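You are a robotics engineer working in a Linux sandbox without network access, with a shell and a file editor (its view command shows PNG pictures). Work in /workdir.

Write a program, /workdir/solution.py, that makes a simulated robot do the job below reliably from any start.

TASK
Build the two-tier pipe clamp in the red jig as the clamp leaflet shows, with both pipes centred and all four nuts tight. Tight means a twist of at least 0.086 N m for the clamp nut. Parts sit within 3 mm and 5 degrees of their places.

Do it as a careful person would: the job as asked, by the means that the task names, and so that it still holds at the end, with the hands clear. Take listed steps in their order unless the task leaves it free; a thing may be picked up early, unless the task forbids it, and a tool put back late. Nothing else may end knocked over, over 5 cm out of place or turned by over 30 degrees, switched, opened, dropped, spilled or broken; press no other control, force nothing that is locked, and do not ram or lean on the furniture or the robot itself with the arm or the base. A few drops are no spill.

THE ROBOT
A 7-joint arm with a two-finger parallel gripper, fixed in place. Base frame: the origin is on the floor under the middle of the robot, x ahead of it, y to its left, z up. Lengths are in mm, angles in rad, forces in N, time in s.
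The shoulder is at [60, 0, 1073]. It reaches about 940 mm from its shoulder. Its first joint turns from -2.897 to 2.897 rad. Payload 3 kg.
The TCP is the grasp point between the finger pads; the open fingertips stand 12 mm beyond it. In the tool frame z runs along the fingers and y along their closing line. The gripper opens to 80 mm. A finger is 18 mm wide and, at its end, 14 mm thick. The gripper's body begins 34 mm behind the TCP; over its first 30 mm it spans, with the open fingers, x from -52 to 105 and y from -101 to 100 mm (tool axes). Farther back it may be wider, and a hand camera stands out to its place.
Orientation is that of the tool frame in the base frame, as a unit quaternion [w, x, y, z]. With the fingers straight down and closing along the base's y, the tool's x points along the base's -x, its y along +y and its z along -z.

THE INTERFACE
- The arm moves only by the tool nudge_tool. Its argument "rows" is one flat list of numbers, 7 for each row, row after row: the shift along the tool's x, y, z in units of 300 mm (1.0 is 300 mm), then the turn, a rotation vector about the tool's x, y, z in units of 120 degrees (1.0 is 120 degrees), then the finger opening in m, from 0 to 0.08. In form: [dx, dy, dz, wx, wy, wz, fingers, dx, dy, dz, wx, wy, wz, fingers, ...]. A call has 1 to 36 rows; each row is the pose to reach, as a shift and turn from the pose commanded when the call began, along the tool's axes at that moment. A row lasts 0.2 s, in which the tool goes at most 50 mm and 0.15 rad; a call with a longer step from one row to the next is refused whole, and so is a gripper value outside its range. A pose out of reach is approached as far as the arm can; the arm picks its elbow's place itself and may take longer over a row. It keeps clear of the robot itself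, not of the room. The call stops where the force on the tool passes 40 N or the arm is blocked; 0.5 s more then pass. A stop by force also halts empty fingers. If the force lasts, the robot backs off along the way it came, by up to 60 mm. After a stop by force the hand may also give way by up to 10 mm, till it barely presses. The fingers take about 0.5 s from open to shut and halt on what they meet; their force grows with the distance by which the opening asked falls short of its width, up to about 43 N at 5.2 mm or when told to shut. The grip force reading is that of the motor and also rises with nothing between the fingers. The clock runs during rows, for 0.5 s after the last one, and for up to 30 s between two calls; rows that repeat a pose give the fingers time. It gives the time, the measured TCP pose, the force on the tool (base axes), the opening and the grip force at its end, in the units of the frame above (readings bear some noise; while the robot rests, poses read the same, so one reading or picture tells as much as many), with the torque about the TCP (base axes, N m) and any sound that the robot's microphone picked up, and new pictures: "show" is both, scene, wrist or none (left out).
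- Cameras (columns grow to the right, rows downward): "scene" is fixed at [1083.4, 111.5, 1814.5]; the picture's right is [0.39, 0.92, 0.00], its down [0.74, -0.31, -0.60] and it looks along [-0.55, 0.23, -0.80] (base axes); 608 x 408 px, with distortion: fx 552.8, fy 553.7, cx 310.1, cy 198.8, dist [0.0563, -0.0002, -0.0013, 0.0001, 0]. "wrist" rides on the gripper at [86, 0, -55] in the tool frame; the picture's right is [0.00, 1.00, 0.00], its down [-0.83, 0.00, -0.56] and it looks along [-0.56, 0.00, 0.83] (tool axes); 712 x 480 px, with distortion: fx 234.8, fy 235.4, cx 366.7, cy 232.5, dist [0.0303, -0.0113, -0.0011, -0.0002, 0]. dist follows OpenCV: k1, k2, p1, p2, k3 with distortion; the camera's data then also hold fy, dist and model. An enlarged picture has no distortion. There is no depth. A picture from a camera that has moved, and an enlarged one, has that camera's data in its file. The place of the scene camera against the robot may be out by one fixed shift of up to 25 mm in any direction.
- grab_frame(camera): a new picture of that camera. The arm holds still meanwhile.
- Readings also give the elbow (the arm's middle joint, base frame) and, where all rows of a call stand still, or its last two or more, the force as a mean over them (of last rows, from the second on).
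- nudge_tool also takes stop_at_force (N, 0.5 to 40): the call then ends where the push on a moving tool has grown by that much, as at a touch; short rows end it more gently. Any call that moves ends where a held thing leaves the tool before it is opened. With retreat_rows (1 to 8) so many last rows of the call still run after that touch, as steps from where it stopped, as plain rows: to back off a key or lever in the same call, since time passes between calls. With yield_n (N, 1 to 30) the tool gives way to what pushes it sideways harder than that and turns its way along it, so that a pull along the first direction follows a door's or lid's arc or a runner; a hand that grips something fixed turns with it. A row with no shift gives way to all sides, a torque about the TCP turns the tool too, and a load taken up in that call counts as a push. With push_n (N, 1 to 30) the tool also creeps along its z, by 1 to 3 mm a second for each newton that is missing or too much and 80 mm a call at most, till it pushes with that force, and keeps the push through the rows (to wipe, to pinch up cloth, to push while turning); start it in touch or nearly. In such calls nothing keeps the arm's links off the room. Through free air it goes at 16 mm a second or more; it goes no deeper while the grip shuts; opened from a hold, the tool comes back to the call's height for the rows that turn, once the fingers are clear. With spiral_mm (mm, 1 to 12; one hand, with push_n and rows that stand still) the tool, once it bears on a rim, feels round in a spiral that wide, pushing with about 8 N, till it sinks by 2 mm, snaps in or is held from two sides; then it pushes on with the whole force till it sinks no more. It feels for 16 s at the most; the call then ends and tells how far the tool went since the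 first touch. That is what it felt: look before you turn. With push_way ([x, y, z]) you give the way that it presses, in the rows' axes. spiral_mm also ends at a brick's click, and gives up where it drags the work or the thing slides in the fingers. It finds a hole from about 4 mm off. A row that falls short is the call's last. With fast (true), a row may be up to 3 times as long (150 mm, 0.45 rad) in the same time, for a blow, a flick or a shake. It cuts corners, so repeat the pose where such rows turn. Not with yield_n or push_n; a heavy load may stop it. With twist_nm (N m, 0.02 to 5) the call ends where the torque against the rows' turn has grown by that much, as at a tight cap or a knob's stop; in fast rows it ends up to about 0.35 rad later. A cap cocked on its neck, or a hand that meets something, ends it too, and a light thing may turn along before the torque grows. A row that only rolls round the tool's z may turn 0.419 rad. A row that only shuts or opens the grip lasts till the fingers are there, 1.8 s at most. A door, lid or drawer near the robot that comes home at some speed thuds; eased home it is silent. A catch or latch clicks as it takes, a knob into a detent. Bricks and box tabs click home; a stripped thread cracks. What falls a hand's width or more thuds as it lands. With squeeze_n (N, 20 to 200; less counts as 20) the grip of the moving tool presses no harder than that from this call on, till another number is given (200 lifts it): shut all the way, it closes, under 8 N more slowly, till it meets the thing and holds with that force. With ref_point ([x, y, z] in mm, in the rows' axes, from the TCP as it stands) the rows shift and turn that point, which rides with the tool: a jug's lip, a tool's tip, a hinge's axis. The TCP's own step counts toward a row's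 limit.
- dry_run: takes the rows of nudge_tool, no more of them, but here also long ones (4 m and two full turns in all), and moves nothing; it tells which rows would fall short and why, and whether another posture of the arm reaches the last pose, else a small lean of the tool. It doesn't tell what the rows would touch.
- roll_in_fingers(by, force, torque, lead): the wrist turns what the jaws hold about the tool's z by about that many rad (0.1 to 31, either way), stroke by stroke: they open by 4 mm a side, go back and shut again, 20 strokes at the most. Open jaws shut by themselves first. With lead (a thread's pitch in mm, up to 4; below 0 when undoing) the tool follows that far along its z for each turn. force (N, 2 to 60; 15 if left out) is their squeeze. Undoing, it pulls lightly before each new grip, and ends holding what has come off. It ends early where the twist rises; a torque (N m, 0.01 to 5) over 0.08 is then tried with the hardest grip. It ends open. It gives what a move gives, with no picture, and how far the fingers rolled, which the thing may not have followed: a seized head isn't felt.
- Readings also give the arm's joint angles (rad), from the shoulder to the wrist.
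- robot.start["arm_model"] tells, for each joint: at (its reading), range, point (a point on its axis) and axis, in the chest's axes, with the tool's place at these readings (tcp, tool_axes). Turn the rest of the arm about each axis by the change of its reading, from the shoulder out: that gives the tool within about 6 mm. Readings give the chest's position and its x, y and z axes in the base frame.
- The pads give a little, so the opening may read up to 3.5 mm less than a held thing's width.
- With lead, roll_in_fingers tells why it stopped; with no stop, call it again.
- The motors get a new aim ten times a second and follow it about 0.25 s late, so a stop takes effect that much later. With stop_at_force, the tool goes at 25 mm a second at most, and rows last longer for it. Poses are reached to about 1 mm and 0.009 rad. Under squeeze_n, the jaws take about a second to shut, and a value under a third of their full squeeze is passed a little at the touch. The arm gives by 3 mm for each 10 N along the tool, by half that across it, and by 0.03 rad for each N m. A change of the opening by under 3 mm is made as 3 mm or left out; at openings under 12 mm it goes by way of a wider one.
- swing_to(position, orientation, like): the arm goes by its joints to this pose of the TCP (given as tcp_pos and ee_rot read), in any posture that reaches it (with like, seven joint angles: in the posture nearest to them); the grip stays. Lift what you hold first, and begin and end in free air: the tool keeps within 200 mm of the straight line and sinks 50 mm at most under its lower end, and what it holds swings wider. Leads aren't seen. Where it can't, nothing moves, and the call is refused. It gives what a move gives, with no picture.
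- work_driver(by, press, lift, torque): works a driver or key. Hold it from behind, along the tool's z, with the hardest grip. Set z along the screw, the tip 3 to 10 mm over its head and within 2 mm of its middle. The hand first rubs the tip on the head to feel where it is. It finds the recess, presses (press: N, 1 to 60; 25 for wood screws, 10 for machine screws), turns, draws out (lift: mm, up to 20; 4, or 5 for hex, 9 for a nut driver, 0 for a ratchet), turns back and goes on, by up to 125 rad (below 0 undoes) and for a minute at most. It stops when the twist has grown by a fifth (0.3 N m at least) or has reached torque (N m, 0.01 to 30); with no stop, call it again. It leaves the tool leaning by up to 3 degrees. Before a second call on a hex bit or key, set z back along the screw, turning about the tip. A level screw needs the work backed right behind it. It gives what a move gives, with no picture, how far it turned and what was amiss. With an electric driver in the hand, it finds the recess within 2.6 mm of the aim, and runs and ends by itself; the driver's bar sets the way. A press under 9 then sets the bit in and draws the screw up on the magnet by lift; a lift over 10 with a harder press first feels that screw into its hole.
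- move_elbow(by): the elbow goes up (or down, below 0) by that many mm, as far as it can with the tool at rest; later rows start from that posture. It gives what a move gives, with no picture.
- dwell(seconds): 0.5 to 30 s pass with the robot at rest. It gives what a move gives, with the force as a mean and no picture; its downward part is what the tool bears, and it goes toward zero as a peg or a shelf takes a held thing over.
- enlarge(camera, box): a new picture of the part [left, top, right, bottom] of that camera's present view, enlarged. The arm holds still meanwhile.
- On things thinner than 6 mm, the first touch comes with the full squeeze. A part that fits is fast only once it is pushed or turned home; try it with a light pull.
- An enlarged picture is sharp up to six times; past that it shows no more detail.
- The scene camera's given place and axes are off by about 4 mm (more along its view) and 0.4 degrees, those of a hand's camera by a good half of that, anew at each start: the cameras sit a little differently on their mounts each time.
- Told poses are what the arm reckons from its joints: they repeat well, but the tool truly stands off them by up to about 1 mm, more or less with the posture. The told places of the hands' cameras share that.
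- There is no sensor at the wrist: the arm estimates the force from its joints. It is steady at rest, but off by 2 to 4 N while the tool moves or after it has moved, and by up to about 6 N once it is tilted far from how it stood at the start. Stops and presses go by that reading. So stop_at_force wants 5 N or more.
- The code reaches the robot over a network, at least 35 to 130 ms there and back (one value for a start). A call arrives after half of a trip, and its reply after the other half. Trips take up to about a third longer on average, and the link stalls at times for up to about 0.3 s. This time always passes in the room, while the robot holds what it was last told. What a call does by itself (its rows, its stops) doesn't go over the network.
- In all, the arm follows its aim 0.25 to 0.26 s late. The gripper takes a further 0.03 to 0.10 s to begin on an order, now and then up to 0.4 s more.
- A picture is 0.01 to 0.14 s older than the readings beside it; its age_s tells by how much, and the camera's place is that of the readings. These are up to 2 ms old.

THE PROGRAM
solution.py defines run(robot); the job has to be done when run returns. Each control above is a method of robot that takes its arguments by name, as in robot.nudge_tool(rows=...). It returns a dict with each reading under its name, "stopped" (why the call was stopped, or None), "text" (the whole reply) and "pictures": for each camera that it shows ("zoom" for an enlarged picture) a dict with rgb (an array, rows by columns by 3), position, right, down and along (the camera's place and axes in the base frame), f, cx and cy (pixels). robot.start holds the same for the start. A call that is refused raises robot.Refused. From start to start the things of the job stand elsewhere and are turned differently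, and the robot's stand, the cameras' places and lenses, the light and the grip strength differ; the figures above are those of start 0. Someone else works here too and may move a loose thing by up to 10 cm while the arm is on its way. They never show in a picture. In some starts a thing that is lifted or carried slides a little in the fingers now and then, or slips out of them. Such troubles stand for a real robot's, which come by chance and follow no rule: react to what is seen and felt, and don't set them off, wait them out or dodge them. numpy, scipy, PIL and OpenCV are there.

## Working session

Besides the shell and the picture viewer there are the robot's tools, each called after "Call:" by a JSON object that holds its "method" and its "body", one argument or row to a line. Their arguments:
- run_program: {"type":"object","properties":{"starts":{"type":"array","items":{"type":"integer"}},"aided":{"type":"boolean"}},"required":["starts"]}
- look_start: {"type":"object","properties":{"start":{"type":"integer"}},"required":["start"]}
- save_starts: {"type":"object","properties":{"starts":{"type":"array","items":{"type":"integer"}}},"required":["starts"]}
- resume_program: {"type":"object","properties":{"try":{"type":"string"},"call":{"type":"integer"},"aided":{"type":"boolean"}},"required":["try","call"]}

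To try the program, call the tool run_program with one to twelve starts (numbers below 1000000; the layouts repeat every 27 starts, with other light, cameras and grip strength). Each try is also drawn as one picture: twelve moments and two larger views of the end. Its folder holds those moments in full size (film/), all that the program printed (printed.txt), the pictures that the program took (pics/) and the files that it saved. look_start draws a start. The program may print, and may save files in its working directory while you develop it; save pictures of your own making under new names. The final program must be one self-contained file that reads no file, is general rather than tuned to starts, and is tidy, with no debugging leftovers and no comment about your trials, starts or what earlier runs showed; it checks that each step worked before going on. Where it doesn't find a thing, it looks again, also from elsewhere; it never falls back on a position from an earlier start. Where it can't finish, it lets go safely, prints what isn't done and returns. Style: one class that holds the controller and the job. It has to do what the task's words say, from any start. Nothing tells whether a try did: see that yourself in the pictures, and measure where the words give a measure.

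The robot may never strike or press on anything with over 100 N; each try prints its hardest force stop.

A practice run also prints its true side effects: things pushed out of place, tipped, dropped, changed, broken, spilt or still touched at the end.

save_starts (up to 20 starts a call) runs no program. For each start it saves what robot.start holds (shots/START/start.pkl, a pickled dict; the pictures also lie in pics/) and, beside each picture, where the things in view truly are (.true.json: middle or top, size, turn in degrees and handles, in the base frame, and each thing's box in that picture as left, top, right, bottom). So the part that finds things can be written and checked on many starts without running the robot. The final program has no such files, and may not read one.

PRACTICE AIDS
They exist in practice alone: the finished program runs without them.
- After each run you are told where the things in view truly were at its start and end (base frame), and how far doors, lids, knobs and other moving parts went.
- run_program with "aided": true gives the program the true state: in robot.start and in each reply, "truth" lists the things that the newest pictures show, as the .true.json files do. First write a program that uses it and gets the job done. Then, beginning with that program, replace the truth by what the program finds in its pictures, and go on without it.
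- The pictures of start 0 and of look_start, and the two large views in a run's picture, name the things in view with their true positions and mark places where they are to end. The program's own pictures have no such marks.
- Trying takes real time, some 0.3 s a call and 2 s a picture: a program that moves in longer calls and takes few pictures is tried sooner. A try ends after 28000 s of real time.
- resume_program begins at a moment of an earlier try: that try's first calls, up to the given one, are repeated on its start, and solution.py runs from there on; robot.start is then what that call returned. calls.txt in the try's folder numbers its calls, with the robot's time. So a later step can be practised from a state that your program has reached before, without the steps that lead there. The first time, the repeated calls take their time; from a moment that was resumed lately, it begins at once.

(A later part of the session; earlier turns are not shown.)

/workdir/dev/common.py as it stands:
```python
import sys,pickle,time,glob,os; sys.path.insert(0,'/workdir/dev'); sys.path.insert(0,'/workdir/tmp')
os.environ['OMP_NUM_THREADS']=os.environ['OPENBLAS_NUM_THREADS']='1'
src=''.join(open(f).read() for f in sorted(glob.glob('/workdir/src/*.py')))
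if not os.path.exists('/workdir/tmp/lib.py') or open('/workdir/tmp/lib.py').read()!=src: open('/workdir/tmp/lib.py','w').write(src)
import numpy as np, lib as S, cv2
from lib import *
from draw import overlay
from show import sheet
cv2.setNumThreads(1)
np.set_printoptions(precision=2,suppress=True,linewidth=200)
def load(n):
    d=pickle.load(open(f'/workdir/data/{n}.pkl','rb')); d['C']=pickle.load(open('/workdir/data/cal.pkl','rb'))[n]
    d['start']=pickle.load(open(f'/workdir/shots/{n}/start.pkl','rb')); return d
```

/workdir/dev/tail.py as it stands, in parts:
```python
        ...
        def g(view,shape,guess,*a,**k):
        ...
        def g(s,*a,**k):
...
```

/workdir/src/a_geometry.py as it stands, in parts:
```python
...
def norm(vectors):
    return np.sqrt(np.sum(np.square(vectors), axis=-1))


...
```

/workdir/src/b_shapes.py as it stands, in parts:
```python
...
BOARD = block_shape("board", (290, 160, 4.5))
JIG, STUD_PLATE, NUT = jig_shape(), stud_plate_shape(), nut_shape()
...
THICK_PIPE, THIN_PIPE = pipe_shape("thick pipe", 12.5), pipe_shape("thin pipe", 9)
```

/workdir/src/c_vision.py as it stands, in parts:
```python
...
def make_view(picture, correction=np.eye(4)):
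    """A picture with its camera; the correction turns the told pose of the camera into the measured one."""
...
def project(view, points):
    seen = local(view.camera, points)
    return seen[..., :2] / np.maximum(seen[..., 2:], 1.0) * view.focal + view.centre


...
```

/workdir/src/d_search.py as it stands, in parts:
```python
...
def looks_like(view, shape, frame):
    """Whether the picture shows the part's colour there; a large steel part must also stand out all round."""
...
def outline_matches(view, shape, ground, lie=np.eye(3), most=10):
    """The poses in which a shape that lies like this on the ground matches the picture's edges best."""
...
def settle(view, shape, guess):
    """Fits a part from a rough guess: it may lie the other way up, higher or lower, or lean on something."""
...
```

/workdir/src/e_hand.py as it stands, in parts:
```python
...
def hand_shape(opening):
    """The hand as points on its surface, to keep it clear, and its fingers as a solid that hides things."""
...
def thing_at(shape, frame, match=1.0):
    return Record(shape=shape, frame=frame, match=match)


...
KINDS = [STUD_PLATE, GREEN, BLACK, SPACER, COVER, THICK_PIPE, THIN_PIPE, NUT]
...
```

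Call:
{"method": "run_program", "body": {
  "starts": [0,3,8,12,13,15]
}}

```text
start 0: the program ran to its end; ended at 239 s after 229 calls; force stops 0; side effects: none; picture: runs/016_start0/film.png
truly, at the start (base frame, mm): red clamp jig middle [347.0, 474.0, 760.0], turned 3.0 degrees; stud plate middle [342.0, 584.0, 807.0], turned 3.0 degrees; green half shell middle [218.0, 357.0, 759.0], turned 3.0 degrees; thick steel pipe middle [353.0, 359.0, 761.0], turned -88.0 degrees; green half shell middle [213.0, 462.0, 759.0], turned 3.0 degrees; gold spacer plate middle [488.0, 371.0, 759.0], turned 3.0 degrees; gold spacer plate middle [548.0, 374.0, 759.0], turned 3.0 degrees; black half shell middle [98.0, 449.0, 757.0], turned 104.0 degrees; black half shell middle [6.0, 419.0, 748.0], turned -13.0 degrees; thin steel pipe middle [532.0, 593.0, 758.0], turned 93.0 degrees; black half shell middle [207.0, 567.0, 757.0], turned 3.0 degrees; black half shell middle [148.0, 564.0, 757.0], turned 3.0 degrees; silver cover plate middle [483.0, 471.0, 760.0], turned 3.0 degrees; silver cover plate middle [543.0, 474.0, 760.0], turned 3.0 degrees; clamp nut middle [643.0, 550.0, 748.0], turned -12.0 degrees; clamp nut middle [590.0, 652.0, 749.0], turned -106.0 degrees
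truly, at the end (base frame, mm): red clamp jig middle [347.0, 474.0, 760.0], turned 3.0 degrees; stud plate middle [347.0, 475.0, 815.0], turned 3.0 degrees; green half shell middle [398.0, 478.0, 782.0], turned 3.0 degrees; green half shell middle [297.0, 473.0, 782.0], turned 3.0 degrees; thick steel pipe middle [348.0, 475.0, 792.0], turned 94.0 degrees; green half shell middle [298.0, 473.0, 802.0], turned 3.0 degrees; green half shell middle [397.0, 478.0, 802.0], turned 2.0 degrees; gold spacer plate middle [396.0, 477.0, 814.0], turned 3.0 degrees; gold spacer plate middle [297.0, 472.0, 814.0], turned 3.0 degrees; black half shell middle [98.0, 449.0, 757.0], turned 104.0 degrees; black half shell middle [6.0, 419.0, 748.0], turned -13.0 degrees; thin steel pipe middle [532.0, 593.0, 758.0], turned 93.0 degrees; black half shell middle [207.0, 567.0, 757.0], turned 3.0 degrees; black half shell middle [148.0, 564.0, 757.0], turned 3.0 degrees; silver cover plate middle [483.0, 471.0, 760.0], turned 3.0 degrees; silver cover plate middle [543.0, 474.0, 760.0], turned 3.0 degrees
built 8 real 384 []

start 3: the program ran to its end; ended at 179 s after 144 calls; force stops 0; side effects: none; picture: runs/016_start3/film.png
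truly, at the start (base frame, mm): red clamp jig middle [250.0, 650.0, 760.0], turned 6.0 degrees; stud plate middle [239.0, 760.0, 807.0], turned 6.0 degrees; green half shell middle [126.0, 537.0, 759.0], turned 6.0 degrees; green half shell middle [-55.0, 759.0, 759.0], turned -116.0 degrees; thick steel pipe middle [261.0, 536.0, 761.0], turned -85.0 degrees; green half shell middle [6.0, 516.0, 759.0], turned 6.0 degrees; green half shell middle [116.0, 632.0, 759.0], turned 6.0 degrees; gold spacer plate middle [395.0, 554.0, 759.0], turned 6.0 degrees; gold spacer plate middle [454.0, 560.0, 759.0], turned 6.0 degrees; black half shell middle [-10.0, 664.0, 757.0], turned 145.0 degrees; black half shell middle [-95.0, 470.0, 748.0], turned 8.0 degrees; thin steel pipe middle [428.0, 778.0, 758.0], turned 96.0 degrees; black half shell middle [106.0, 737.0, 757.0], turned 6.0 degrees; black half shell middle [46.0, 731.0, 757.0], turned 6.0 degrees; silver cover plate middle [385.0, 653.0, 760.0], turned 6.0 degrees; silver cover plate middle [445.0, 659.0, 760.0], turned 6.0 degrees
truly, at the end (base frame, mm): red clamp jig middle [250.0, 650.0, 760.0], turned 6.0 degrees; stud plate middle [235.0, 762.0, 807.0], turned 3.0 degrees; green half shell middle [126.0, 537.0, 759.0], turned 6.0 degrees; green half shell middle [-55.0, 759.0, 759.0], turned -116.0 degrees; thick steel pipe middle [261.0, 536.0, 762.0], turned -85.0 degrees; green half shell middle [6.0, 516.0, 759.0], turned 6.0 degrees; green half shell middle [116.0, 632.0, 759.0], turned 6.0 degrees; gold spacer plate middle [395.0, 554.0, 759.0], turned 6.0 degrees; gold spacer plate middle [454.0, 560.0, 759.0], turned 6.0 degrees; black half shell middle [-10.0, 664.0, 757.0], turned 145.0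 degrees; black half shell middle [-95.0, 470.0, 748.0], turned 8.0 degrees; thin steel pipe middle [428.0, 778.0, 758.0], turned 96.0 degrees; black half shell middle [106.0, 737.0, 757.0], turned 6.0 degrees; black half shell middle [46.0, 731.0, 757.0], turned 6.0 degrees; silver cover plate middle [385.0, 653.0, 760.0], turned 6.0 degrees; silver cover plate middle [445.0, 659.0, 760.0], turned 6.0 degrees
aborted
built 0 real 234 ['0:the stud plate was no longer where it had been seen', '0:there is no room to lay the stud plate down', '0:the stud plate was no longer where it had been seen', '0:the stud plate was no longer where it had been seen']

start 8: the program ran to its end; ended at 162 s after 151 calls; force stops 0; side effects: none; picture: runs/016_start8/film.png
truly, at the start (base frame, mm): red clamp jig middle [238.0, 542.0, 760.0], turned 176.0 degrees; stud plate middle [212.0, 657.0, 807.0], turned 6.0 degrees; green half shell middle [104.0, 403.0, 759.0], turned -129.0 degrees; green half shell middle [29.0, 399.0, 759.0], turned -176.0 degrees; thick steel pipe middle [237.0, 433.0, 761.0], turned -84.0 degrees; green half shell middle [-17.0, 410.0, 759.0], turned 6.0 degrees; green half shell middle [90.0, 528.0, 759.0], turned 6.0 degrees; gold spacer plate middle [370.0, 453.0, 759.0], turned 6.0 degrees; gold spacer plate middle [430.0, 459.0, 759.0], turned 6.0 degrees; black half shell middle [-73.0, 654.0, 757.0], turned 77.0 degrees; black half shell middle [18.0, 527.0, 757.0], turned 143.0 degrees; thin steel pipe middle [401.0, 678.0, 758.0], turned 96.0 degrees; black half shell middle [79.0, 632.0, 757.0], turned 6.0 degrees; black half shell middle [19.0, 626.0, 757.0], turned 6.0 degrees; silver cover plate middle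 [359.0, 552.0, 760.0], turned 6.0 degrees; silver cover plate middle [419.0, 559.0, 760.0], turned 6.0 degrees
truly, at the end (base frame, mm): red clamp jig middle [238.0, 542.0, 760.0], turned 176.0 degrees; stud plate middle [237.0, 542.0, 815.0], turned -5.0 degrees; green half shell middle [187.0, 546.0, 782.0], turned -5.0 degrees; green half shell middle [287.0, 538.0, 782.0], turned 176.0 degrees; thick steel pipe middle [237.0, 433.0, 761.0], turned -84.0 degrees; green half shell middle [-17.0, 410.0, 759.0], turned 6.0 degrees; green half shell middle [90.0, 528.0, 759.0], turned 6.0 degrees; gold spacer plate middle [370.0, 453.0, 759.0], turned 6.0 degrees; gold spacer plate middle [430.0, 459.0, 759.0], turned 6.0 degrees; black half shell middle [-73.0, 654.0, 757.0], turned 77.0 degrees; black half shell middle [18.0, 527.0, 757.0], turned 143.0 degrees; thin steel pipe middle [401.0, 678.0, 758.0], turned 96.0 degrees; black half shell middle [79.0, 632.0, 757.0], turned 6.0 degrees; black half shell middle [19.0, 626.0, 757.0], turned 6.0 degrees; silver cover plate middle [359.0, 552.0, 760.0], turned 6.0 degrees; silver cover plate middle [419.0, 559.0, 760.0], turned 6.0 degrees
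aborted
built 3 real 225 ['3:the thick pipe was no longer where it had been seen', '3:the thick pipe was no longer where it had been seen', '3:the thick pipe was no longer where it had been seen', '3:the thick pipe was no longer where it had been seen']

start 12: the program ran to its end; ended at 233 s after 225 calls; force stops 0; side effects: none; picture: runs/016_start12/film.png
truly, at the start (base frame, mm): red clamp jig middle [243.0, 614.0, 760.0], turned -1.0 degrees; stud plate middle [245.0, 724.0, 807.0], turned -1.0 degrees; green half shell middle [72.0, 510.0, 759.0], turned -4.0 degrees; green half shell middle [-133.0, 552.0, 750.0], turned -169.0 degrees; thick steel pipe middle [241.0, 499.0, 761.0], turned -91.0 degrees; green half shell middle [-14.0, 508.0, 759.0], turned -1.0 degrees; green half shell middle [108.0, 611.0, 759.0], turned -1.0 degrees; gold spacer plate middle [376.0, 502.0, 759.0], turned -1.0 degrees; gold spacer plate middle [436.0, 501.0, 759.0], turned -1.0 degrees; black half shell middle [-18.0, 724.0, 757.0], turned -36.0 degrees; black half shell middle [-32.0, 615.0, 757.0], turned 160.0 degrees; thin steel pipe middle [435.0, 721.0, 758.0], turned 89.0 degrees; black half shell middle [110.0, 716.0, 757.0], turned -1.0 degrees; black half shell middle [50.0, 717.0, 757.0], turned -1.0 degrees; silver cover plate middle [378.0, 602.0, 760.0], turned -1.0 degrees; silver cover plate middle [438.0, 601.0, 760.0], turned -1.0 degrees
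truly, at the end (base frame, mm): red clamp jig middle [243.0, 614.0, 760.0], turned -1.0 degrees; stud plate middle [243.0, 614.0, 815.0], turned -1.0 degrees; green half shell middle [193.0, 616.0, 782.0], turned -1.0 degrees; green half shell middle [293.0, 614.0, 782.0], turned 179.0 degrees; thick steel pipe middle [244.0, 615.0, 792.0], turned -90.0 degrees; green half shell middle [292.0, 614.0, 802.0], turned -1.0 degrees; green half shell middle [193.0, 616.0, 802.0], turned -1.0 degrees; gold spacer plate middle [192.0, 616.0, 814.0], turned -1.0 degrees; gold spacer plate middle [292.0, 614.0, 814.0], turned -1.0 degrees; black half shell middle [-18.0, 724.0, 757.0], turned -36.0 degrees; black half shell middle [-32.0, 615.0, 757.0], turned 160.0 degrees; thin steel pipe middle [435.0, 721.0, 758.0], turned 89.0 degrees; black half shell middle [110.0, 716.0, 757.0], turned -1.0 degrees; black half shell middle [50.0, 717.0, 757.0], turned -1.0 degrees; silver cover plate middle [378.0, 602.0, 760.0], turned -1.0 degrees; silver cover plate middle [438.0, 601.0, 760.0], turned -1.0 degrees
built 8 real 385 []

start 13: the program ran to its end; ended at 229 s after 227 calls; force stops 0; side effects: none; picture: runs/016_start13/film.png
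truly, at the start (base frame, mm): red clamp jig middle [416.0, 558.0, 760.0], turned -47.0 degrees; stud plate middle [497.0, 632.0, 807.0], turned -47.0 degrees; green half shell middle [225.0, 570.0, 759.0], turned -94.0 degrees; green half shell middle [93.0, 742.0, 750.0], turned -125.0 degrees; thick steel pipe middle [332.0, 480.0, 761.0], turned -138.0 degrees; green half shell middle [162.0, 670.0, 759.0], turned -47.0 degrees; green half shell middle [321.0, 653.0, 759.0], turned -47.0 degrees; gold spacer plate middle [427.0, 384.0, 759.0], turned -47.0 degrees; gold spacer plate middle [468.0, 340.0, 759.0], turned -47.0 degrees; black half shell middle [187.0, 802.0, 748.0], turned 113.0 degrees; black half shell middle [336.0, 837.0, 757.0], turned -16.0 degrees; thin steel pipe middle [626.0, 493.0, 758.0], turned 43.0 degrees; black half shell middle [398.0, 725.0, 757.0], turned -47.0 degrees; black half shell middle [357.0, 769.0, 757.0], turned -47.0 degrees; silver cover plate middle [500.0, 452.0, 760.0], turned -47.0 degrees; silver cover plate middle [541.0, 408.0, 760.0], turned -47.0 degrees
truly, at the end (base frame, mm): red clamp jig middle [416.0, 558.0, 760.0], turned -47.0 degrees; stud plate middle [416.0, 557.0, 815.0], turned -47.0 degrees; green half shell middle [383.0, 595.0, 782.0], turned -47.0 degrees; green half shell middle [450.0, 521.0, 782.0], turned 132.0 degrees; thick steel pipe middle [416.0, 559.0, 792.0], turned 42.0 degrees; green half shell middle [450.0, 520.0, 802.0], turned -48.0 degrees; green half shell middle [383.0, 594.0, 802.0], turned -47.0 degrees; gold spacer plate middle [382.0, 594.0, 814.0], turned -47.0 degrees; gold spacer plate middle [451.0, 520.0, 814.0], turned -47.0 degrees; black half shell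 middle [187.0, 802.0, 748.0], turned 113.0 degrees; black half shell middle [336.0, 837.0, 757.0], turned -16.0 degrees; thin steel pipe middle [626.0, 493.0, 758.0], turned 43.0 degrees; black half shell middle [398.0, 725.0, 757.0], turned -47.0 degrees; black half shell middle [357.0, 769.0, 757.0], turned -47.0 degrees; silver cover plate middle [500.0, 452.0, 760.0], turned -47.0 degrees; silver cover plate middle [541.0, 408.0, 760.0], turned -47.0 degrees
built 8 real 390 ['4:the green half shell could not be fitted as it was held']

start 15: the program ran to its end; ended at 221 s after 203 calls; force stops 0; side effects: none; picture: runs/016_start15/film.png
truly, at the start (base frame, mm): red clamp jig middle [303.0, 559.0, 760.0], turned 4.0 degrees; stud plate middle [296.0, 669.0, 807.0], turned 4.0 degrees; green half shell middle [289.0, 387.0, 756.0], turned 117.0 degrees; green half shell middle [-33.0, 518.0, 750.0], turned -2.0 degrees; thick steel pipe middle [311.0, 445.0, 761.0], turned -87.0 degrees; green half shell middle [56.0, 433.0, 759.0], turned 4.0 degrees; green half shell middle [169.0, 546.0, 759.0], turned 4.0 degrees; gold spacer plate middle [445.0, 458.0, 759.0], turned 4.0 degrees; gold spacer plate middle [505.0, 462.0, 759.0], turned 4.0 degrees; black half shell middle [-31.0, 626.0, 748.0], turned 106.0 degrees; black half shell middle [103.0, 541.0, 757.0], turned 115.0 degrees; thin steel pipe middle [485.0, 682.0, 758.0], turned 94.0 degrees; black half shell middle [162.0, 650.0, 757.0], turned 4.0 degrees; black half shell middle [102.0, 646.0, 757.0], turned 4.0 degrees; silver cover plate middle [438.0, 558.0, 760.0], turned 4.0 degrees; silver cover plate middle [498.0, 562.0, 760.0], turned 4.0 degrees
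truly, at the end (base frame, mm): red clamp jig middle [303.0, 559.0, 760.0], turned 4.0 degrees; stud plate middle [303.0, 559.0, 815.0], turned 4.0 degrees; green half shell middle [352.0, 562.0, 782.0], turned 4.0 degrees; green half shell middle [253.0, 556.0, 782.0], turned 5.0 degrees; thick steel pipe middle [-63.0, 483.0, 752.0], turned 154.0 degrees; green half shell middle [56.0, 433.0, 759.0], turned 4.0 degrees; green half shell middle [169.0, 546.0, 759.0], turned 4.0 degrees; gold spacer plate middle [445.0, 458.0, 759.0], turned 4.0 degrees; gold spacer plate middle [505.0, 462.0, 759.0], turned 4.0 degrees; black half shell middle [-31.0, 626.0, 748.0], turned 106.0 degrees; black half shell middle [103.0, 541.0, 757.0], turned 115.0 degrees; thin steel pipe middle [485.0, 682.0, 758.0], turned 94.0 degrees; black half shell middle [162.0, 650.0, 757.0], turned 4.0 degrees; black half shell middle [102.0, 646.0, 757.0], turned 4.0 degrees; silver cover plate middle [438.0, 558.0, 760.0], turned 4.0 degrees; silver cover plate middle [498.0, 562.0, 760.0], turned 4.0 degrees
aborted
built 3 real 516 ['3:the jig was no longer where it had been seen', '3:the jig was no longer where it had been seen', '3:the jig was no longer where it had been seen', '3:the jig was no longer where it had been seen']
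```

```bash
cd /workdir; sed -n '/SURVEY/,$p' runs/016_start3/log.txt | grep -v "^ *[0-9.]*     " | cut -c1-190 | head -50; echo; grep -n "pipe" runs/016_start8/log.txt | cut -c1-190| tail -22
```

```text
  55.8 SURVEY cpu 24.2 {'thick pipe': 1, 'nut': 1} jig [248.6 652.4 759.4] y5.6 t0.0 board [249.  652.6 743.9] y5.7 t0.0
  55.8  grasp stud plate [  0.8 108.7  63.3] y0.0 t0.3 grip [-10.    0.  -39.7] y180.0 t180.0 w 60 askew 0.00 cost 2.4 wt -2.0 cpu 0.1
  63.2   v47 settle stud plate m0.42 d [ 0.7 -1.1 -0.1] a0.4 at [239.8 759.7 807.1] y5.6 t0.0
  68.5  area v48 [  0.8 108.7   0. ]
  68.5   v49 settle stud plate m0.67 d [ 0.5 -2.5  3.2] a0.7 at [238.9 761.1 807. ] y5.7 t0.3
  68.5 SETBACK RuntimeError('the stud plate was no longer where it had been seen')
  70.4  grasp stud plate [  0.7 109.   63.1] y0.0 t0.3 grip [-10.    0.  -39.7] y180.0 t180.0 w 60 askew 0.00 cost 2.6 wt -2.0 cpu 0.1
  75.0   v50 settle stud plate m0.45 d [ 0.8 -1.5 -0.6] a0.3 at [239.7 759.6 806.4] y5.6 t0.0
  75.0  grasp stud plate [  1.4 107.4  62.5] y-0.1 t0.0 grip [-10.    0.  -39.7] y180.0 t180.0 w 60 askew 0.00 cost 1.5 wt -2.0 cpu 0.0
  80.3   felt short 0.5 F [-0.8, -0.3, 0.8]
  83.0  taken gap 60.2 q [ 1.4  1.1 -0.1  1.   0.1  1.   1.2]
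  83.0   v51 fit stud plate m0.03 d [ 1.3 -0.1 -0.2] a1.1 at [ -8.8  -0.1 -40. ] y-179.9 t178.6
  83.0   v51 best_fit stud plate m0.21 d [21.3 -0.5 11.9] a16.6 at [ 12.5  -0.6 -28. ] y-179.9 t163.3
  83.0 SETBACK RuntimeError('there is no room to lay the stud plate down')
  83.0    call nudge_tool {} -> stopped in row 1: the held thing left the tool; the commanded pose is now the measured one t 88.0 tcp [229.6, 759.2, 809.4] F [-1.5, 0.2, -0.3] T [-0.03, 0.12
  93.2  area v52 [ -8.3 108.1   0. ]
  93.2   v53 settle stud plate m0.68 d [ 0.1  0.1 -0.3] a0.1 at [234.7 762.6 807.2] y3.7 t0.3
  93.2  grasp stud plate [ -3.3 111.   63.3] y-2.0 t0.3 grip [-10.    0.  -39.7] y-180.0 t180.0 w 60 askew 0.00 cost 2.7 wt -2.1 cpu 0.1
  98.7   v54 settle stud plate m0.44 d [ 0.7 -1.1 -0.1] a0.4 at [235.5 761.6 807.1] y3.6 t0.0
 104.0  area v55 [ -3.3 111.    0. ]
 104.0   v56 settle stud plate m0.59 d [ 0.1  0.2 -0.2] a0.0 at [234.8 763.2 807. ] y3.5 t0.0
 104.0 SETBACK RuntimeError('the stud plate was no longer where it had been seen')
 106.0  grasp stud plate [ -3.1 111.4  63.2] y-2.2 t0.0 grip [-10.    0.  -39.7] y180.0 t180.0 w 60 askew 0.00 cost 2.7 wt -2.1 cpu 0.1
 110.5   v57 settle stud plate m0.43 d [ 0.1 -1.8  0.1] a0.1 at [235.  761.4 807.1] y3.6 t0.0
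 115.8  area v58 [ -3.1 111.4   0. ]
 117.7  area v59 [  0. 115.   0.]
 120.0  area v60 [  -0. -105.   -0.]
 126.5  area v61 [-290.  115.   -0.]
 133.2  area v62 [290. 115.   0.]
 137.4  area v63 [-290. -105.   -0.]
 141.3  area v64 [ 290. -105.   -0.]
 144.2  area v65 [-0.5 -0.1 15.5]
 147.4  area v66 [-400. -150.   -0.]
 147.4   v67 settle stud plate m0.27 d [ 0.1  0.  -1.3] a0.3 at [-262.6  368.5  790.3] y5.6 t0.0
 150.9  area v68 [-140. -150.   -0.]
 153.7  area v69 [ 140. -150.   -0.]
 156.7  area v70 [ 400. -150.    0.]
 156.7   v71 settle stud plate m0.19 d [ 10.5   5.7 -10.4] a2.4 at [856.9 624.1 780.2] y95.6 t0.0
 156.7   v72 settle stud plate m0.13 d [-0.4 -1.1  0.7] a0.5 at [867.3 787.6 799. ] y5.5 t0.0
 160.4  area v73 [400.   0.   0.]
 163.7  area v74 [140.  -0.   0.]
 163.7   v75 settle stud plate m0.26 d [-1.   2.4 -4.7] a0.2 at [228.4 773.7 782.8] y3.5 t0.0
 167.2  area v76 [-140.    0.   -0.]
 167.2   v77 settle stud plate m0.23 d [ 1.   1.4 -2.3] a0.1 at [240.9 772.  778.5] y3.4 t0.0
 170.0  area v78 [-400.   -0.   -0.]
 176.3  area v79 [-400.  170.    0.]
 178.7  area v80 [-140.  170.   -0.]
 178.7   v81 settle stud plate m0.61 d [ 0.9 -0.3 -1.8] a0.1 at [234.9 760.6 807.5] y3.6 t0.0
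 178.7 SETBACK RuntimeError('the stud plate was no longer where it had been seen')
 178.7 ABORTED

15:  14.6   v15 settle thin pipe m0.74 d [ 2.5 -0.2  1.8] a0.0 at [401.8 678.  757.5] y6.3 t0.0
26:  28.9   v26 settle thick pipe m0.46 d [-0.2  0.2 -1.3] a1.1 at [659.8 544.1 755.7] y7.9 t2.0
40:  39.5     thin pipe [189.5 110.   12.3] y-0.1 t0.0 m0.74
48:  39.5     thick pipe [431.  -51.9  10.5] y1.5 t2.0 m0.46
99: 109.2  grasp thick pipe [431.  -51.9  10.5] y1.5 t2.0 grip [-12.    0.   10.5] y180.0 t162.8 w 25.0 askew 0.00 cost 4.7 wt -1.4 cpu 0.6
100: 117.5   v53 settle thick pipe m0.35 d [  6.3   3.9 -16.4] a2.0 at [666.2 548.  739.3] y8.4 t0.0
102: 123.6   v55 settle thick pipe m0.51 d [-0.5  0.9  3.9] a4.0 at [661.7 542.3 763.6] y9.3 t3.8
103: 123.6 SETBACK RuntimeError('the thick pipe was no longer where it had been seen')
104: 125.0  grasp thick pipe [432.6 -53.8  18.4] y2.8 t3.8 grip [-12.    0.    6.8] y-180.0 t162.4 w 25.0 askew 0.07 cost 2.9 wt -1.4 cpu 0.1
105: 129.5   v56 settle thick pipe m0.31 d [-0.1  1.3 -3.7] a3.5 at [661.6 543.7 759.8] y8.4 t0.4
107: 134.9   v58 settle thick pipe m0.50 d [-0.1  0.5 -1.9] a0.9 at [661.9 542.  764.6] y9.4 t4.1
108: 134.9   v59 settle thick pipe m0.35 d [-0.   0.2 -0.5] a0.0 at [532.6 519.9 748.6] y96.4 t0.0
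109: 134.9 SETBACK RuntimeError('the thick pipe was no longer where it had been seen')
110: 136.6  grasp thick pipe [432.7 -54.2  19.4] y3.0 t4.1 grip [-12.    0.    6.9] y-180.0 t162.3 w 25.0 askew 0.07 cost 3.0 wt -1.4 cpu 0.1
111: 141.5   v60 settle thick pipe m0.31 d [-0.1  1.5 -4.7] a4.0 at [661.8 543.6 759.9] y8.4 t0.2
113: 146.9   v62 settle thick pipe m0.52 d [-0.8  1.2  0.7] a4.4 at [661.4 542.6 761.1] y9.3 t4.3
114: 146.9   v63 settle thick pipe m0.35 d [ 4.1 -0.9 -4.8] a2.5 at [795.9 544.  757.4] y98.1 t2.1
115: 146.9 SETBACK RuntimeError('the thick pipe was no longer where it had been seen')
116: 148.5  grasp thick pipe [432.4 -53.5  16. ] y2.8 t4.3 grip [-12.   0.   7.] y180.0 t162.2 w 25.0 askew 0.08 cost 3.1 wt -1.4 cpu 0.1
117: 153.5   v64 settle thick pipe m0.35 d [  1.7   3.2 -11.2] a5.6 at [663.2 545.8 749.9] y8.2 t1.1
120: 161.2   v67 settle thick pipe m0.47 d [ 0.1  0.1 -1.5] a1.2 at [659.9 544.2 754.3] y8.0 t2.2
121: 161.2 SETBACK RuntimeError('the thick pipe was no longer where it had been seen')
```

```bash
cd /workdir && sed -n '/DONE 3/,$p' runs/016_start15/log.txt | cut -c1-170 | head -32; echo;  sed -n '/DONE 4/,/DONE 5/p' runs/016_start13/log.txt | cut -c1-170
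```

```text
 114.0 DONE 3 green half shell cpu 0.9 real 173
 114.0  grasp thick pipe [   1.2 -115.7   15.8] y0.1 t0.0 grip [-12.   0.   6.] y-0.0 t180.0 w 25.0 askew 0.00 cost 2.3 wt 1.4 cpu 0.2
 117.3   v60 settle thick pipe m0.68 d [ 0.2 -0.2  0.5] a0.0 at [309.8 445.  760.9] y3.8 t0.0
 117.3  grasp thick pipe [   1.5 -116.    16.3] y0.1 t0.0 grip [-12.   0.   6.] y-0.0 t180.0 w 25.0 askew 0.00 cost 2.4 wt 1.4 cpu 0.2
 122.2   felt short 0.5 F [-0.6, 1.3, 0.3]
 124.5  taken gap 24.3 q [-0.3  0.8  1.4  2.3 -1.   1.  -1.5]
 124.5   v61 fit thick pipe m0.64 d [ 0.4  0.1 -0.4] a0.1 at [-11.7   0.1   5.2] y0.0 t179.7
 124.5   v61 best_fit thick pipe m0.64 d [ 0.  0. -0.] a0.0 at [-11.7   0.1   5.2] y0.0 t179.7
 126.3   v62 fit thick pipe m0.67 d [-0.3 -0.3 -0. ] a0.3 at [-12.   -0.2   5.2] y-0.1 t180.0
 126.3   v62 best_fit thick pipe m0.67 d [0. 0. 0.] a0.0 at [-12.   -0.2   5.2] y-0.1 t180.0
 126.3   v63 fit stud plate m0.39 d [ 0.  -0.1  0.5] a0.0 at [302.2 559.4 815.4] y3.9 t0.0
 126.3   v63 best_fit stud plate m0.39 d [0. 0. 0.] a0.0 at [302.2 559.4 815.4] y3.9 t0.0
 126.3  set down [-370.  -71.    9.] y-120.0 t0.0 cpu 0.1
 132.9   felt short 0.0 F [-1.7, -1.5, -2.1]
 137.7  area v64 [ 1.3 -1.3 15.2]
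 137.7   v65 fit stud plate m0.74 d [-0.3  0.3  0.2] a0.1 at [301.9 559.8 815.1] y3.9 t0.1
 137.7 SETBACK RuntimeError('the jig was no longer where it had been seen')
 139.7  grasp thick pipe [-369.6  -71.4    8. ] y-119.8 t0.0 grip [-12.   0.   6.] y-0.0 t180.0 w 25.0 askew 0.00 cost 2.2 wt -1.5 cpu 0.1
 143.8   v66 settle thick pipe m0.61 d [-0.9  0.3 -0.7] a0.1 at [-64.2 466.  752. ] y-116.2 t0.0
 143.8  grasp thick pipe [-370.4  -71.     7.3] y-119.9 t0.0 grip [-12.    0.    8.5] y-0.0 t180.0 w 25.0 askew 0.00 cost 1.5 wt -1.5 cpu 0.1
 148.6   felt short 0.5 F [-0.5, 0.0, 1.2]
 150.9  taken gap 24.3 q [ 0.5  0.3  1.3  2.5 -0.4  0.6  1.1]
 150.9   v67 fit thick pipe m0.66 d [-0.2  0.2 -0.3] a0.2 at [-12.3   0.2   8. ] y0.1 t179.6
 150.9   v67 best_fit thick pipe m0.66 d [-0. -0.  0.] a0.0 at [-12.3   0.2   8. ] y0.1 t179.6
 154.3   v68 fit thick pipe m0.59 d [ 0.4 -0.3  0.4] a0.1 at [-11.9  -0.1   8.4] y0.2 t179.7
 154.3   v68 best_fit thick pipe m0.60 d [ 0.  -0.  -0.1] a0.1 at [-11.9  -0.1   8.3] y0.2 t179.6
 154.3   v69 fit stud plate m0.32 d [ 0.2 -0.1  0.2] a0.0 at [302.2 559.7 815.2] y3.9 t0.0
 154.3   v69 best_fit stud plate m0.32 d [-0. -0.  0.] a0.0 at [302.2 559.7 815.2] y3.9 t0.0
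 154.3  set down [-370.   -53.     9.5] y-120.0 t0.3 cpu 0.1
 159.8   felt short 0.3 F [-0.1, -0.7, -1.2]
 164.0  area v70 [ 1.  -1.  15.4]
 164.0   v71 fit stud plate m0.75 d [0.  0.3 0. ] a0.1 at [302.  560.1 815.1] y3.9 t0.1

 131.2 DONE 4 thick pipe cpu 2.0 real 206
 131.2  grasp green half shell [-134.9   -3.7   14.6] y-0.1 t180.0 grip [0.  0.  8.5] y0.0 t34.4 w 70 askew 0.60 cost 13.1 wt 0.3 cpu 1.2
 136.3   v60 settle green half shell m0.96 d [ 0.1 -0.1  0.1] a0.0 at [321.3 653.1 758.7] y-47.2 t180.0
 136.3  grasp green half shell [-134.8   -3.8   14.7] y-0.0 t180.0 grip [0.  0.  8.5] y0.0 t34.4 w 70 askew 0.60 cost 12.5 wt 0.3 cpu 1.3
 139.9   felt short 0.0 F [-1.3, 0.3, -2.4]
 142.8  taken gap 70.0 q [ 1.5  0.9 -0.4  1.1 -0.2  1.4 -1. ]
 142.8   v61 fit green half shell m0.88 d [ 0.4 -0.2 -0. ] a0.1 at [ 0.7 -0.2  8.4] y0.0 t34.4
 142.8  set down [-190.   -17.    15.5] y30.0 t180.0 cpu 0.0
 146.2   felt short 0.3 F [0.1, -1.4, -1.2]
 147.0 SETBACK RuntimeError('the green half shell could not be fitted as it was held')
 148.9  grasp green half shell [-190.4  -16.7   14.5] y29.7 t180.0 grip [0. 0. 6.] y0.0 t0.0 w 70 askew 0.00 cost 1.3 wt 0.8 cpu 0.1
 152.1   v62 settle green half shell m0.93 d [-0.4  0.2 -0. ] a0.2 at [273.6 685.3 758.4] y-17.2 t180.0
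 152.1  grasp green half shell [-190.9  -16.8   14.5] y29.9 t180.0 grip [-0.  0.  6.] y0.0 t0.0 w 70 askew 0.00 cost 0.9 wt 0.8 cpu 0.1
 154.6   felt short 0.0 F [-1.4, 0.4, -0.5]
 157.4  taken gap 69.5 q [ 1.3  0.7 -0.1  1.5  0.1  1.  -1.6]
 157.4   v63 fit green half shell m0.85 d [ 0.2 -0.4 -0.5] a0.5 at [-0.2 -0.4  5.3] y0.2 t0.4
 159.0   v64 fit green half shell m0.80 d [-0.3  0.2  0.3] a0.9 at [-0.5 -0.2  5.6] y0.5 t0.6
 159.0   v65 fit stud plate m0.73 d [ 0.1 -0.   0.4] a0.0 at [416.6 557.1 815. ] y132.6 t0.0
 165.2   felt short 0.0 F [0.3, -0.4, -0.8]
 165.2  lowered [  0.1  -0.3 -23.8] y0.0 t0.3 fall 24 F [0.3, -0.4, -0.8]
 167.2   v66 fit stud plate m0.72 d [-0.   0.1  0.1] a0.0 at [416.5 557.2 815.1] y132.6 t0.0
 167.2   v67 fit green half shell m0.80 d [ 0.6 -0.2 -0.4] a0.3 at [383.3 593.8 801.6] y-47.5 t179.7
 167.2 DONE 5 green half shell cpu 3.5 real 270
```

```bash
cd /workdir && cat > dev/vs.py <<'E'
# vs.py run:n run:n ...  -> tmp/a.png
import sys,cv2,numpy as np,glob
ims=[]
for a in sys.argv[1:]:
    r,ns=a.split(':'); run,st=r.split('_')
    for n in ns.split(','):
        im=cv2.imread('/workdir/runs/%03d_start%s/v%03d.jpg'%(int(run),st,int(n)))
        im=cv2.resize(im,(712,480)); cv2.putText(im,r+':'+n,(5,20),0,0.6,(0,0,255),2); ims.append(im)
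c=2 if len(ims)<=4 else 3
if len(ims)==1: c=1
while len(ims)%c: ims.append(np.zeros_like(ims[0]))
S=np.vstack([np.hstack(ims[i:i+c]) for i in range(0,len(ims),c)])
if S.shape[1]>1600: S=cv2.resize(S,None,fx=1600/S.shape[1],fy=1600/S.shape[1],interpolation=cv2.INTER_AREA)
cv2.imwrite('/workdir/tmp/a.png',S)
E
grep area runs/016_start8/log.txt | head -6;grep area runs/016_start3/log.txt | head -6; sed -n 1,200p runs/016_start3/calls.txt | sed -n 78,90p | cut -c1-200
```

```text
   8.6  area v3 [-290.  115.   -0.]
  14.6  area v8 [ -0. 115.   0.]
  22.8  area v18 [290. 115.   0.]
  28.9  area v21 [ 290. -105.   -0.]
  35.1  area v27 [   0. -105.   -0.]
  39.5  area v31 [-290. -105.   -0.]
  12.4  area v3 [-290.  115.   -0.]
  22.2  area v10 [  0. 115.   0.]
  34.3  area v23 [290. 115.   0.]
  42.4  area v30 [ 290. -105.   -0.]
  50.4  area v40 [  -0. -105.   -0.]
  55.8  area v44 [-290. -105.   -0.]
78 83.0 s nudge_tool
79 83.2 s enlarge
80 88.0 s nudge_tool
81 88.9 s nudge_tool
82 90.1 s nudge_tool
83 93.2 s nudge_tool
84 93.3 s enlarge
85 94.0 s enlarge
86 95.0 s nudge_tool
87 98.7 s nudge_tool
88 98.8 s enlarge
89 99.8 s nudge_tool
90 100.9 s nudge_tool
```

```bash
cd /workdir && python3 dev/vs.py 16_3:47,51,40 16_15:63,61 16_8:27; grep -A3 "v27 \[" runs/016_start8/log.txt;  grep -A4 "v40 \[" runs/016_start3/log.txt; grep "held thing" runs/016_start3/log.txt
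```

```text
  35.1  area v27 [   0. -105.   -0.]
  35.1   v28 settle green half shell m0.89 d [ 0.  -0.   0.3] a0.0 at [104.7 402.6 759. ] y50.7 t0.0
  35.1   v29 settle green half shell m0.89 d [ 0.4 -0.   0.7] a0.1 at [ 91.2 527.9 759.4] y-173.7 t180.0
  35.1   v30 settle nut m0.73 d [-6.9  4.3 15.3] a22.9 at [345.9 363.5 745.7] y29.1 t0.0
  50.4  area v40 [  -0. -105.   -0.]
  50.4   v41 settle green half shell m0.88 d [0.6 0.1 1. ] a0.0 at [125.2 538.  758.6] y5.7 t0.0
  50.4   v42 settle thick pipe m0.33 d [-1.8 -0.4 -6.1] a0.5 at [254.8 533.8 744. ] y3.4 t0.0
  50.4   v43 settle nut m0.70 d [0.5 2.9 6.6] a15.1 at [254.9 460.8 744.7] y10.5 t0.0
  55.8  area v44 [-290. -105.   -0.]
  83.0    call nudge_tool {} -> stopped in row 1: the held thing left the tool; the commanded pose is now the measured one t 88.0 tcp [229.6, 759.2, 809.4] F [-1.5, 0.2, -0.3] T [-0.03, 0.12, -0.06] gap 0.0 q7 1.201
```

View /workdir/tmp/a.png

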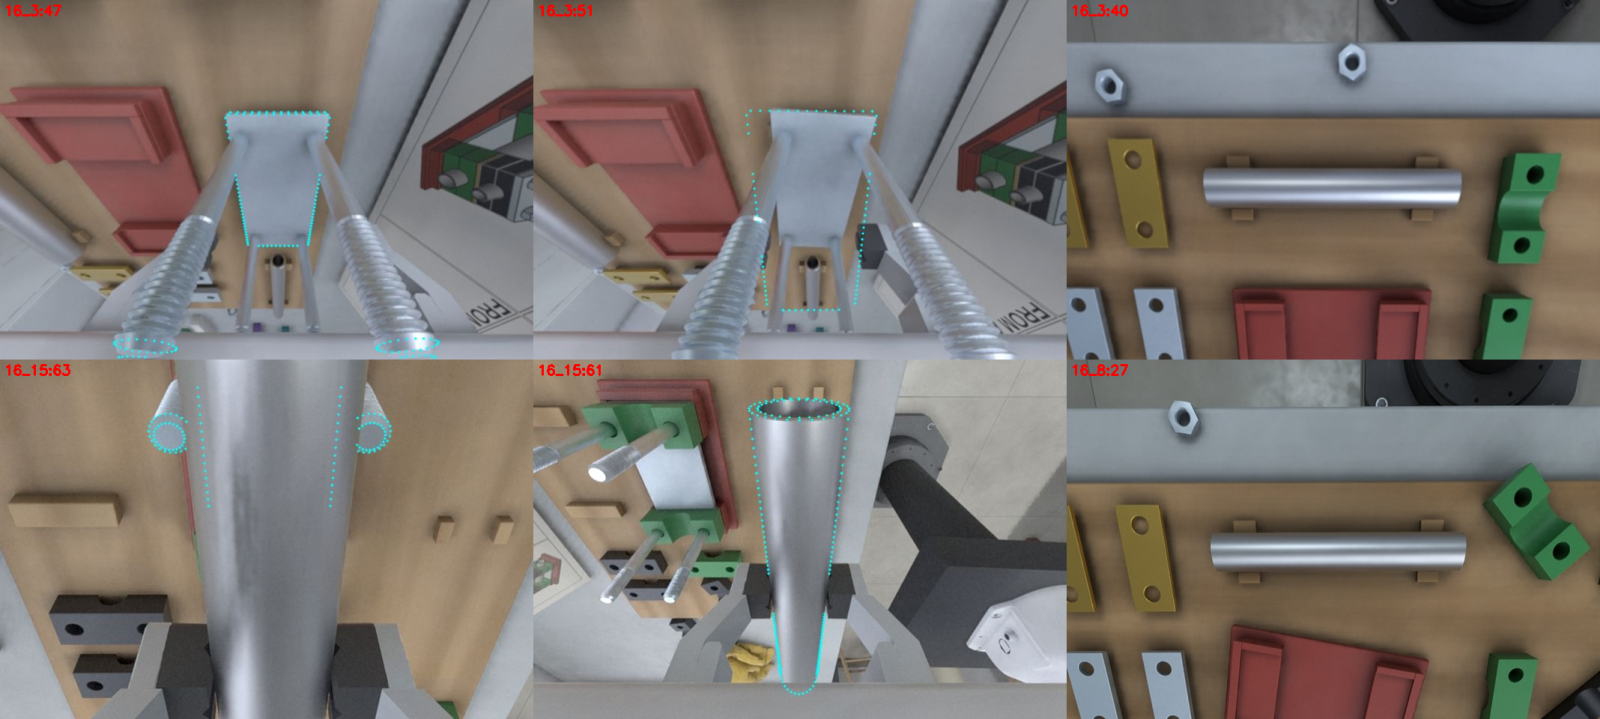

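```bash
cd /workdir && cat dev/det2.py | head -60; cat dev/draw.py dev/show.py; python3 - <<'E'
import pickle
d=pickle.load(open('/workdir/data/3.pkl','rb'))
print(d.keys()); print(type(d['tiles'][0]), d['tiles'][0].keys() if isinstance(d['tiles'][0],dict) else len(d['tiles'][0]))
print(d['truth'] if not isinstance(d['truth'],list) else d['truth'][:2])
E
```

```text
import sys; sys.path.insert(0,'dev')
from common import *
SH=[JIG,STUD_PLATE,GREEN,SPACER,BLACK,COVER,THICK_PIPE,THIN_PIPE,NUT]
R=pickle.load(open('tmp/det.pkl','rb')); st={i:([],[]) for i in range(9)}; crops=[]
for n,(out,T) in R.items():
    d=load(n); vs=None
    for si in range(1,8):
        sh=SH[si]; tr=[t for t in d['things'] if t['name'][:4]==sh.name[:4]]; os_=[o for o in out if o[0]==si]
        for t in tr:
            m=[o for o in os_ if norm(o[3][:3,3]-t['centre'])<7]
            if not m: print('miss',n,sh.name,local(d['board'],t['centre'])); continue
            o=max(m,key=lambda o:o[4]*min(1,o[5]+.2)); st[si][0].append([o[4],max(x[8] for x in m),min(x[2] for x in m),o[6].mean()/o[7],*tints(o[6]),norm(o[3][:3,3]-t['centre'])])
        st[si][1].extend([(round(o[4],2),round(o[5],1),n,*local(d['board'],o[3][:3,3]).astype(int).tolist(),int(np.degrees(tilt_of(o[3])))) for o in os_ if all(norm(o[3][:3,3]-t['centre'])>40 for t in tr)])
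    nuts=[]
    for o in sorted([o for o in out if o[0]==8],key=lambda o:-o[4]):
        if all(norm((o[3]-p[3])[:2,3])>17 for p in nuts): nuts.append(o)
    print(n,' '.join('%.2f/%d/t%d'%(o[4],o[2],np.degrees(tilt_of(o[3]))) for o in nuts[:6]),end=' || ')
    for o in nuts[:5]:
        v=make_view(d['tiles'][o[1]],d['C']); c=cv2.resize(overlay(S,v,[(NUT,o[3])],8)[:,116:596],(120,120),interpolation=cv2.INTER_AREA); cv2.putText(c,'%d %.2f'%(n,o[4]),(2,12),0,.4,(255,255,0)); crops.append(c)
    crops+=[crops[0]*0]*(-len(crops)%5)
for si in range(1,8):
    a=np.array(st[si][0]); print('\n',SH[si].name,'min',a.min(0),'max',a.max(0),'\n  false',[tuple(map(float,x)) for x in sorted(st[si][1])[::-1][:4]])
crops+=[crops[0]*0]*(-len(crops)%15)
cv2.imwrite('tmp/a.png',np.vstack([np.hstack(crops[k:k+15]) for k in range(0,len(crops),15)])[:,:,::-1])
import cv2, numpy as np
def overlay(S,view,items,crop=None,up=1):
    im=np.clip(255*(view.rgb/255.)**0.7,0,255).astype(np.uint8)
    pts=[]
    for shape,frame in items:
        _,px,n=S.visible_edges(view,shape,frame); pts.append(px)
    allp=np.vstack(pts) if pts else np.zeros((0,2))
    o=np.zeros(2); s=1.
    if crop and len(allp):
        lo,hi=allp.min(0)-crop,allp.max(0)+crop; c=(lo+hi)/2; s=min(712/(hi-lo)[0],480/(hi-lo)[1]); o=c-np.array([356,240])/s
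        im=cv2.warpAffine(im,np.array([[s,0,-o[0]*s],[0,s,-o[1]*s]]),(712,480),flags=cv2.INTER_CUBIC)
    im=np.ascontiguousarray(im)
    for k,px in enumerate(pts):
        for p in (px-o)*s: cv2.circle(im,(int(p[0]*16),int(p[1]*16)),16,[(0,255,255),(255,0,255),(255,255,0)][k%3],-1,cv2.LINE_AA,4)
    return im
import cv2, numpy as np
def sheet(ims,cols,w=534,out='tmp/a.png',rgb=True):
    h=int(w*480/712)
    ims=[cv2.resize(np.ascontiguousarray(i[:,:,::-1] if rgb else i),(w,h),interpolation=cv2.INTER_AREA) for i in ims]
    while len(ims)%cols: ims.append(np.zeros_like(ims[0]))
    cv2.imwrite(out,np.vstack([np.hstack(ims[k:k+cols]) for k in range(0,len(ims),cols)]))
dict_keys(['board', 'cal', 'tiles', 'wides', 'mount', 'first', 'finger', 'things', 'log'])
<class 'dict'> dict_keys(['position', 'right', 'down', 'along', 'f', 'cx', 'cy', 'age_s', 'rgb', 'tool', 'q'])Traceback (most recent call last):
  File "<stdin>", line 4, in <module>
KeyError: 'truth'
```

```bash
cd /workdir && cat >> dev/common.py <<'E'
BYNAME={s.name:s for s in KINDS+[JIG,BOARD]}
def loadv(run,start,n):
    d=pickle.load(open('/workdir/runs/%03d_start%d/v%03d.pkl'%(run,start,n),'rb')); return unpack(d)
def unpack(d):
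    c=d['camera']; rgb=cv2.imdecode(d['png'],1)
    v=make_view(dict(rgb=rgb,position=c[:3,3],right=c[:3,0],down=c[:3,1],along=c[:3,2],f=d['focal'][0],fy=d['focal'][1],cx=d['centre'][0]+.5,cy=d['centre'][1]+.5))
    v.screens=[thing_at(BYNAME[k] if isinstance(k,str) else hand_shape(round(k)),f) for k,f in d['screens'] if k!='support']
    v.shape=BYNAME.get(d['shape']); v.guess=d['guess']; v.result=d['result']; return v
E
cat > dev/det3.py <<'E'
from common import *
# recall of first-stage pipe / stud plate detection in the tile that shows it best
for sh,nm in ((THICK_PIPE,'thick'),(THIN_PIPE,'thin '),(STUD_PLATE,'stud ')):
  row=[]
  for n in range(27):
    d=load(n); t=[t for t in d['things'] if t['name'].startswith(nm)][0]; c=np.array(t['centre'],float)
    vs=[make_view(p,d['C']) for p in d['tiles']]; v=min(vs,key=lambda v:norm(project(v,c)-v.size/2))
    G=outline_matches(v,sh,747); e=[norm(g[:3,3]-c) for g in G]; k=int(np.argmin(e))
    f,m=settle(v,sh,G[k]); row.append('%d:r%d e%.0f %s e%.1f m%.2f'%(n,k,e[k],'' if looks_like(v,sh,G[k]) else 'COL',norm(f[:3,3]-c),m))
  print(sh.name,' | '.join(row))
E
cd dev && python3 det3.py
```

```text
thick pipe 0:r0 e7  e15.8 m0.42 | 1:r0 e3  e0.8 m0.78 | 2:r0 e6  e5.2 m0.46 | 3:r0 e8  e11.6 m0.40 | 4:r1 e7  e20.1 m0.37 | 5:r0 e5  e0.8 m0.73 | 6:r0 e5  e15.2 m0.35 | 7:r0 e6  e21.9 m0.37 | 8:r0 e7  e6.6 m0.20 | 9:r0 e5  e11.4 m0.35 | 10:r0 e5  e2.8 m0.51 | 11:r0 e6  e12.4 m0.36 | 12:r0 e5  e1.2 m0.77 | 13:r0 e6  e13.6 m0.43 | 14:r0 e7  e17.4 m0.35 | 15:r0 e7  e14.7 m0.34 | 16:r0 e6  e11.4 m0.40 | 17:r0 e5  e13.0 m0.41 | 18:r0 e8  e7.7 m0.23 | 19:r0 e7  e5.9 m0.36 | 20:r0 e8  e5.7 m0.43 | 21:r1 e8  e7.4 m0.13 | 22:r0 e8  e10.2 m0.43 | 23:r0 e6  e6.9 m0.37 | 24:r0 e5  e0.7 m0.71 | 25:r0 e5  e1.1 m0.77 | 26:r0 e9  e16.5 m0.42
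thin pipe 0:r0 e5  e22.1 m0.53 | 1:r0 e5  e11.0 m0.47 | 2:r0 e6  e1.4 m0.73 | 3:r0 e5  e1.0 m0.50 | 4:r0 e7  e24.3 m0.38 | 5:r0 e4  e2.1 m0.70 | 6:r0 e2  e4.8 m0.79 | 7:r0 e3  e1.5 m0.75 | 8:r0 e6  e16.7 m0.48 | 9:r0 e6  e16.0 m0.45 | 10:r0 e5  e14.7 m0.51 | 11:r0 e5  e12.0 m0.38 | 12:r0 e6  e26.4 m0.48 | 13:r0 e5  e4.6 m0.87 | 14:r0 e3  e1.6 m0.68 | 15:r0 e4  e11.5 m0.58 | 16:r0 e6  e15.8 m0.41 | 17:r0 e4  e4.9 m0.82 | 18:r0 e6  e10.2 m0.50 | 19:r0 e2  e1.4 m0.71 | 20:r0 e5  e16.0 m0.46 | 21:r0 e6  e12.3 m0.45 | 22:r0 e4  e6.4 m0.53 | 23:r0 e6  e8.5 m0.47 | 24:r0 e5  e3.2 m0.67 | 25:r0 e6  e1.2 m0.65 | 26:r0 e6  e1.8 m0.76
stud plate 0:r1 e13  e12.6 m0.24 | 1:r2 e12  e0.5 m0.61 | 2:r4 e13  e12.2 m0.23 | 3:r0 e13  e0.1 m0.61 | 4:r2 e13  e2.3 m0.60 | 5:r4 e13  e9.6 m0.22 | 6:r2 e12  e0.6 m0.58 | 7:r2 e12  e0.6 m0.59 | 8:r5 e12  e11.2 m0.32 | 9:r0 e13  e1.8 m0.51 | 10:r2 e12  e1.0 m0.56 | 11:r2 e12  e0.6 m0.59 | 12:r6 e13  e1.1 m0.65 | 13:r2 e12  e0.2 m0.69 | 14:r1 e13  e1.1 m0.57 | 15:r5 e13  e1.1 m0.63 | 16:r2 e12  e0.9 m0.64 | 17:r2 e13  e11.5 m0.27 | 18:r1 e13  e8.9 m0.22 | 19:r0 e12  e1.1 m0.72 | 20:r1 e12  e0.2 m0.65 | 21:r2 e13  e11.4 m0.27 | 22:r2 e12  e0.8 m0.74 | 23:r1 e13  e0.4 m0.62 | 24:r5 e13  e11.4 m0.23 | 25:r3 e12  e0.8 m0.67 | 26:r3 e12  e0.4 m0.61
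```

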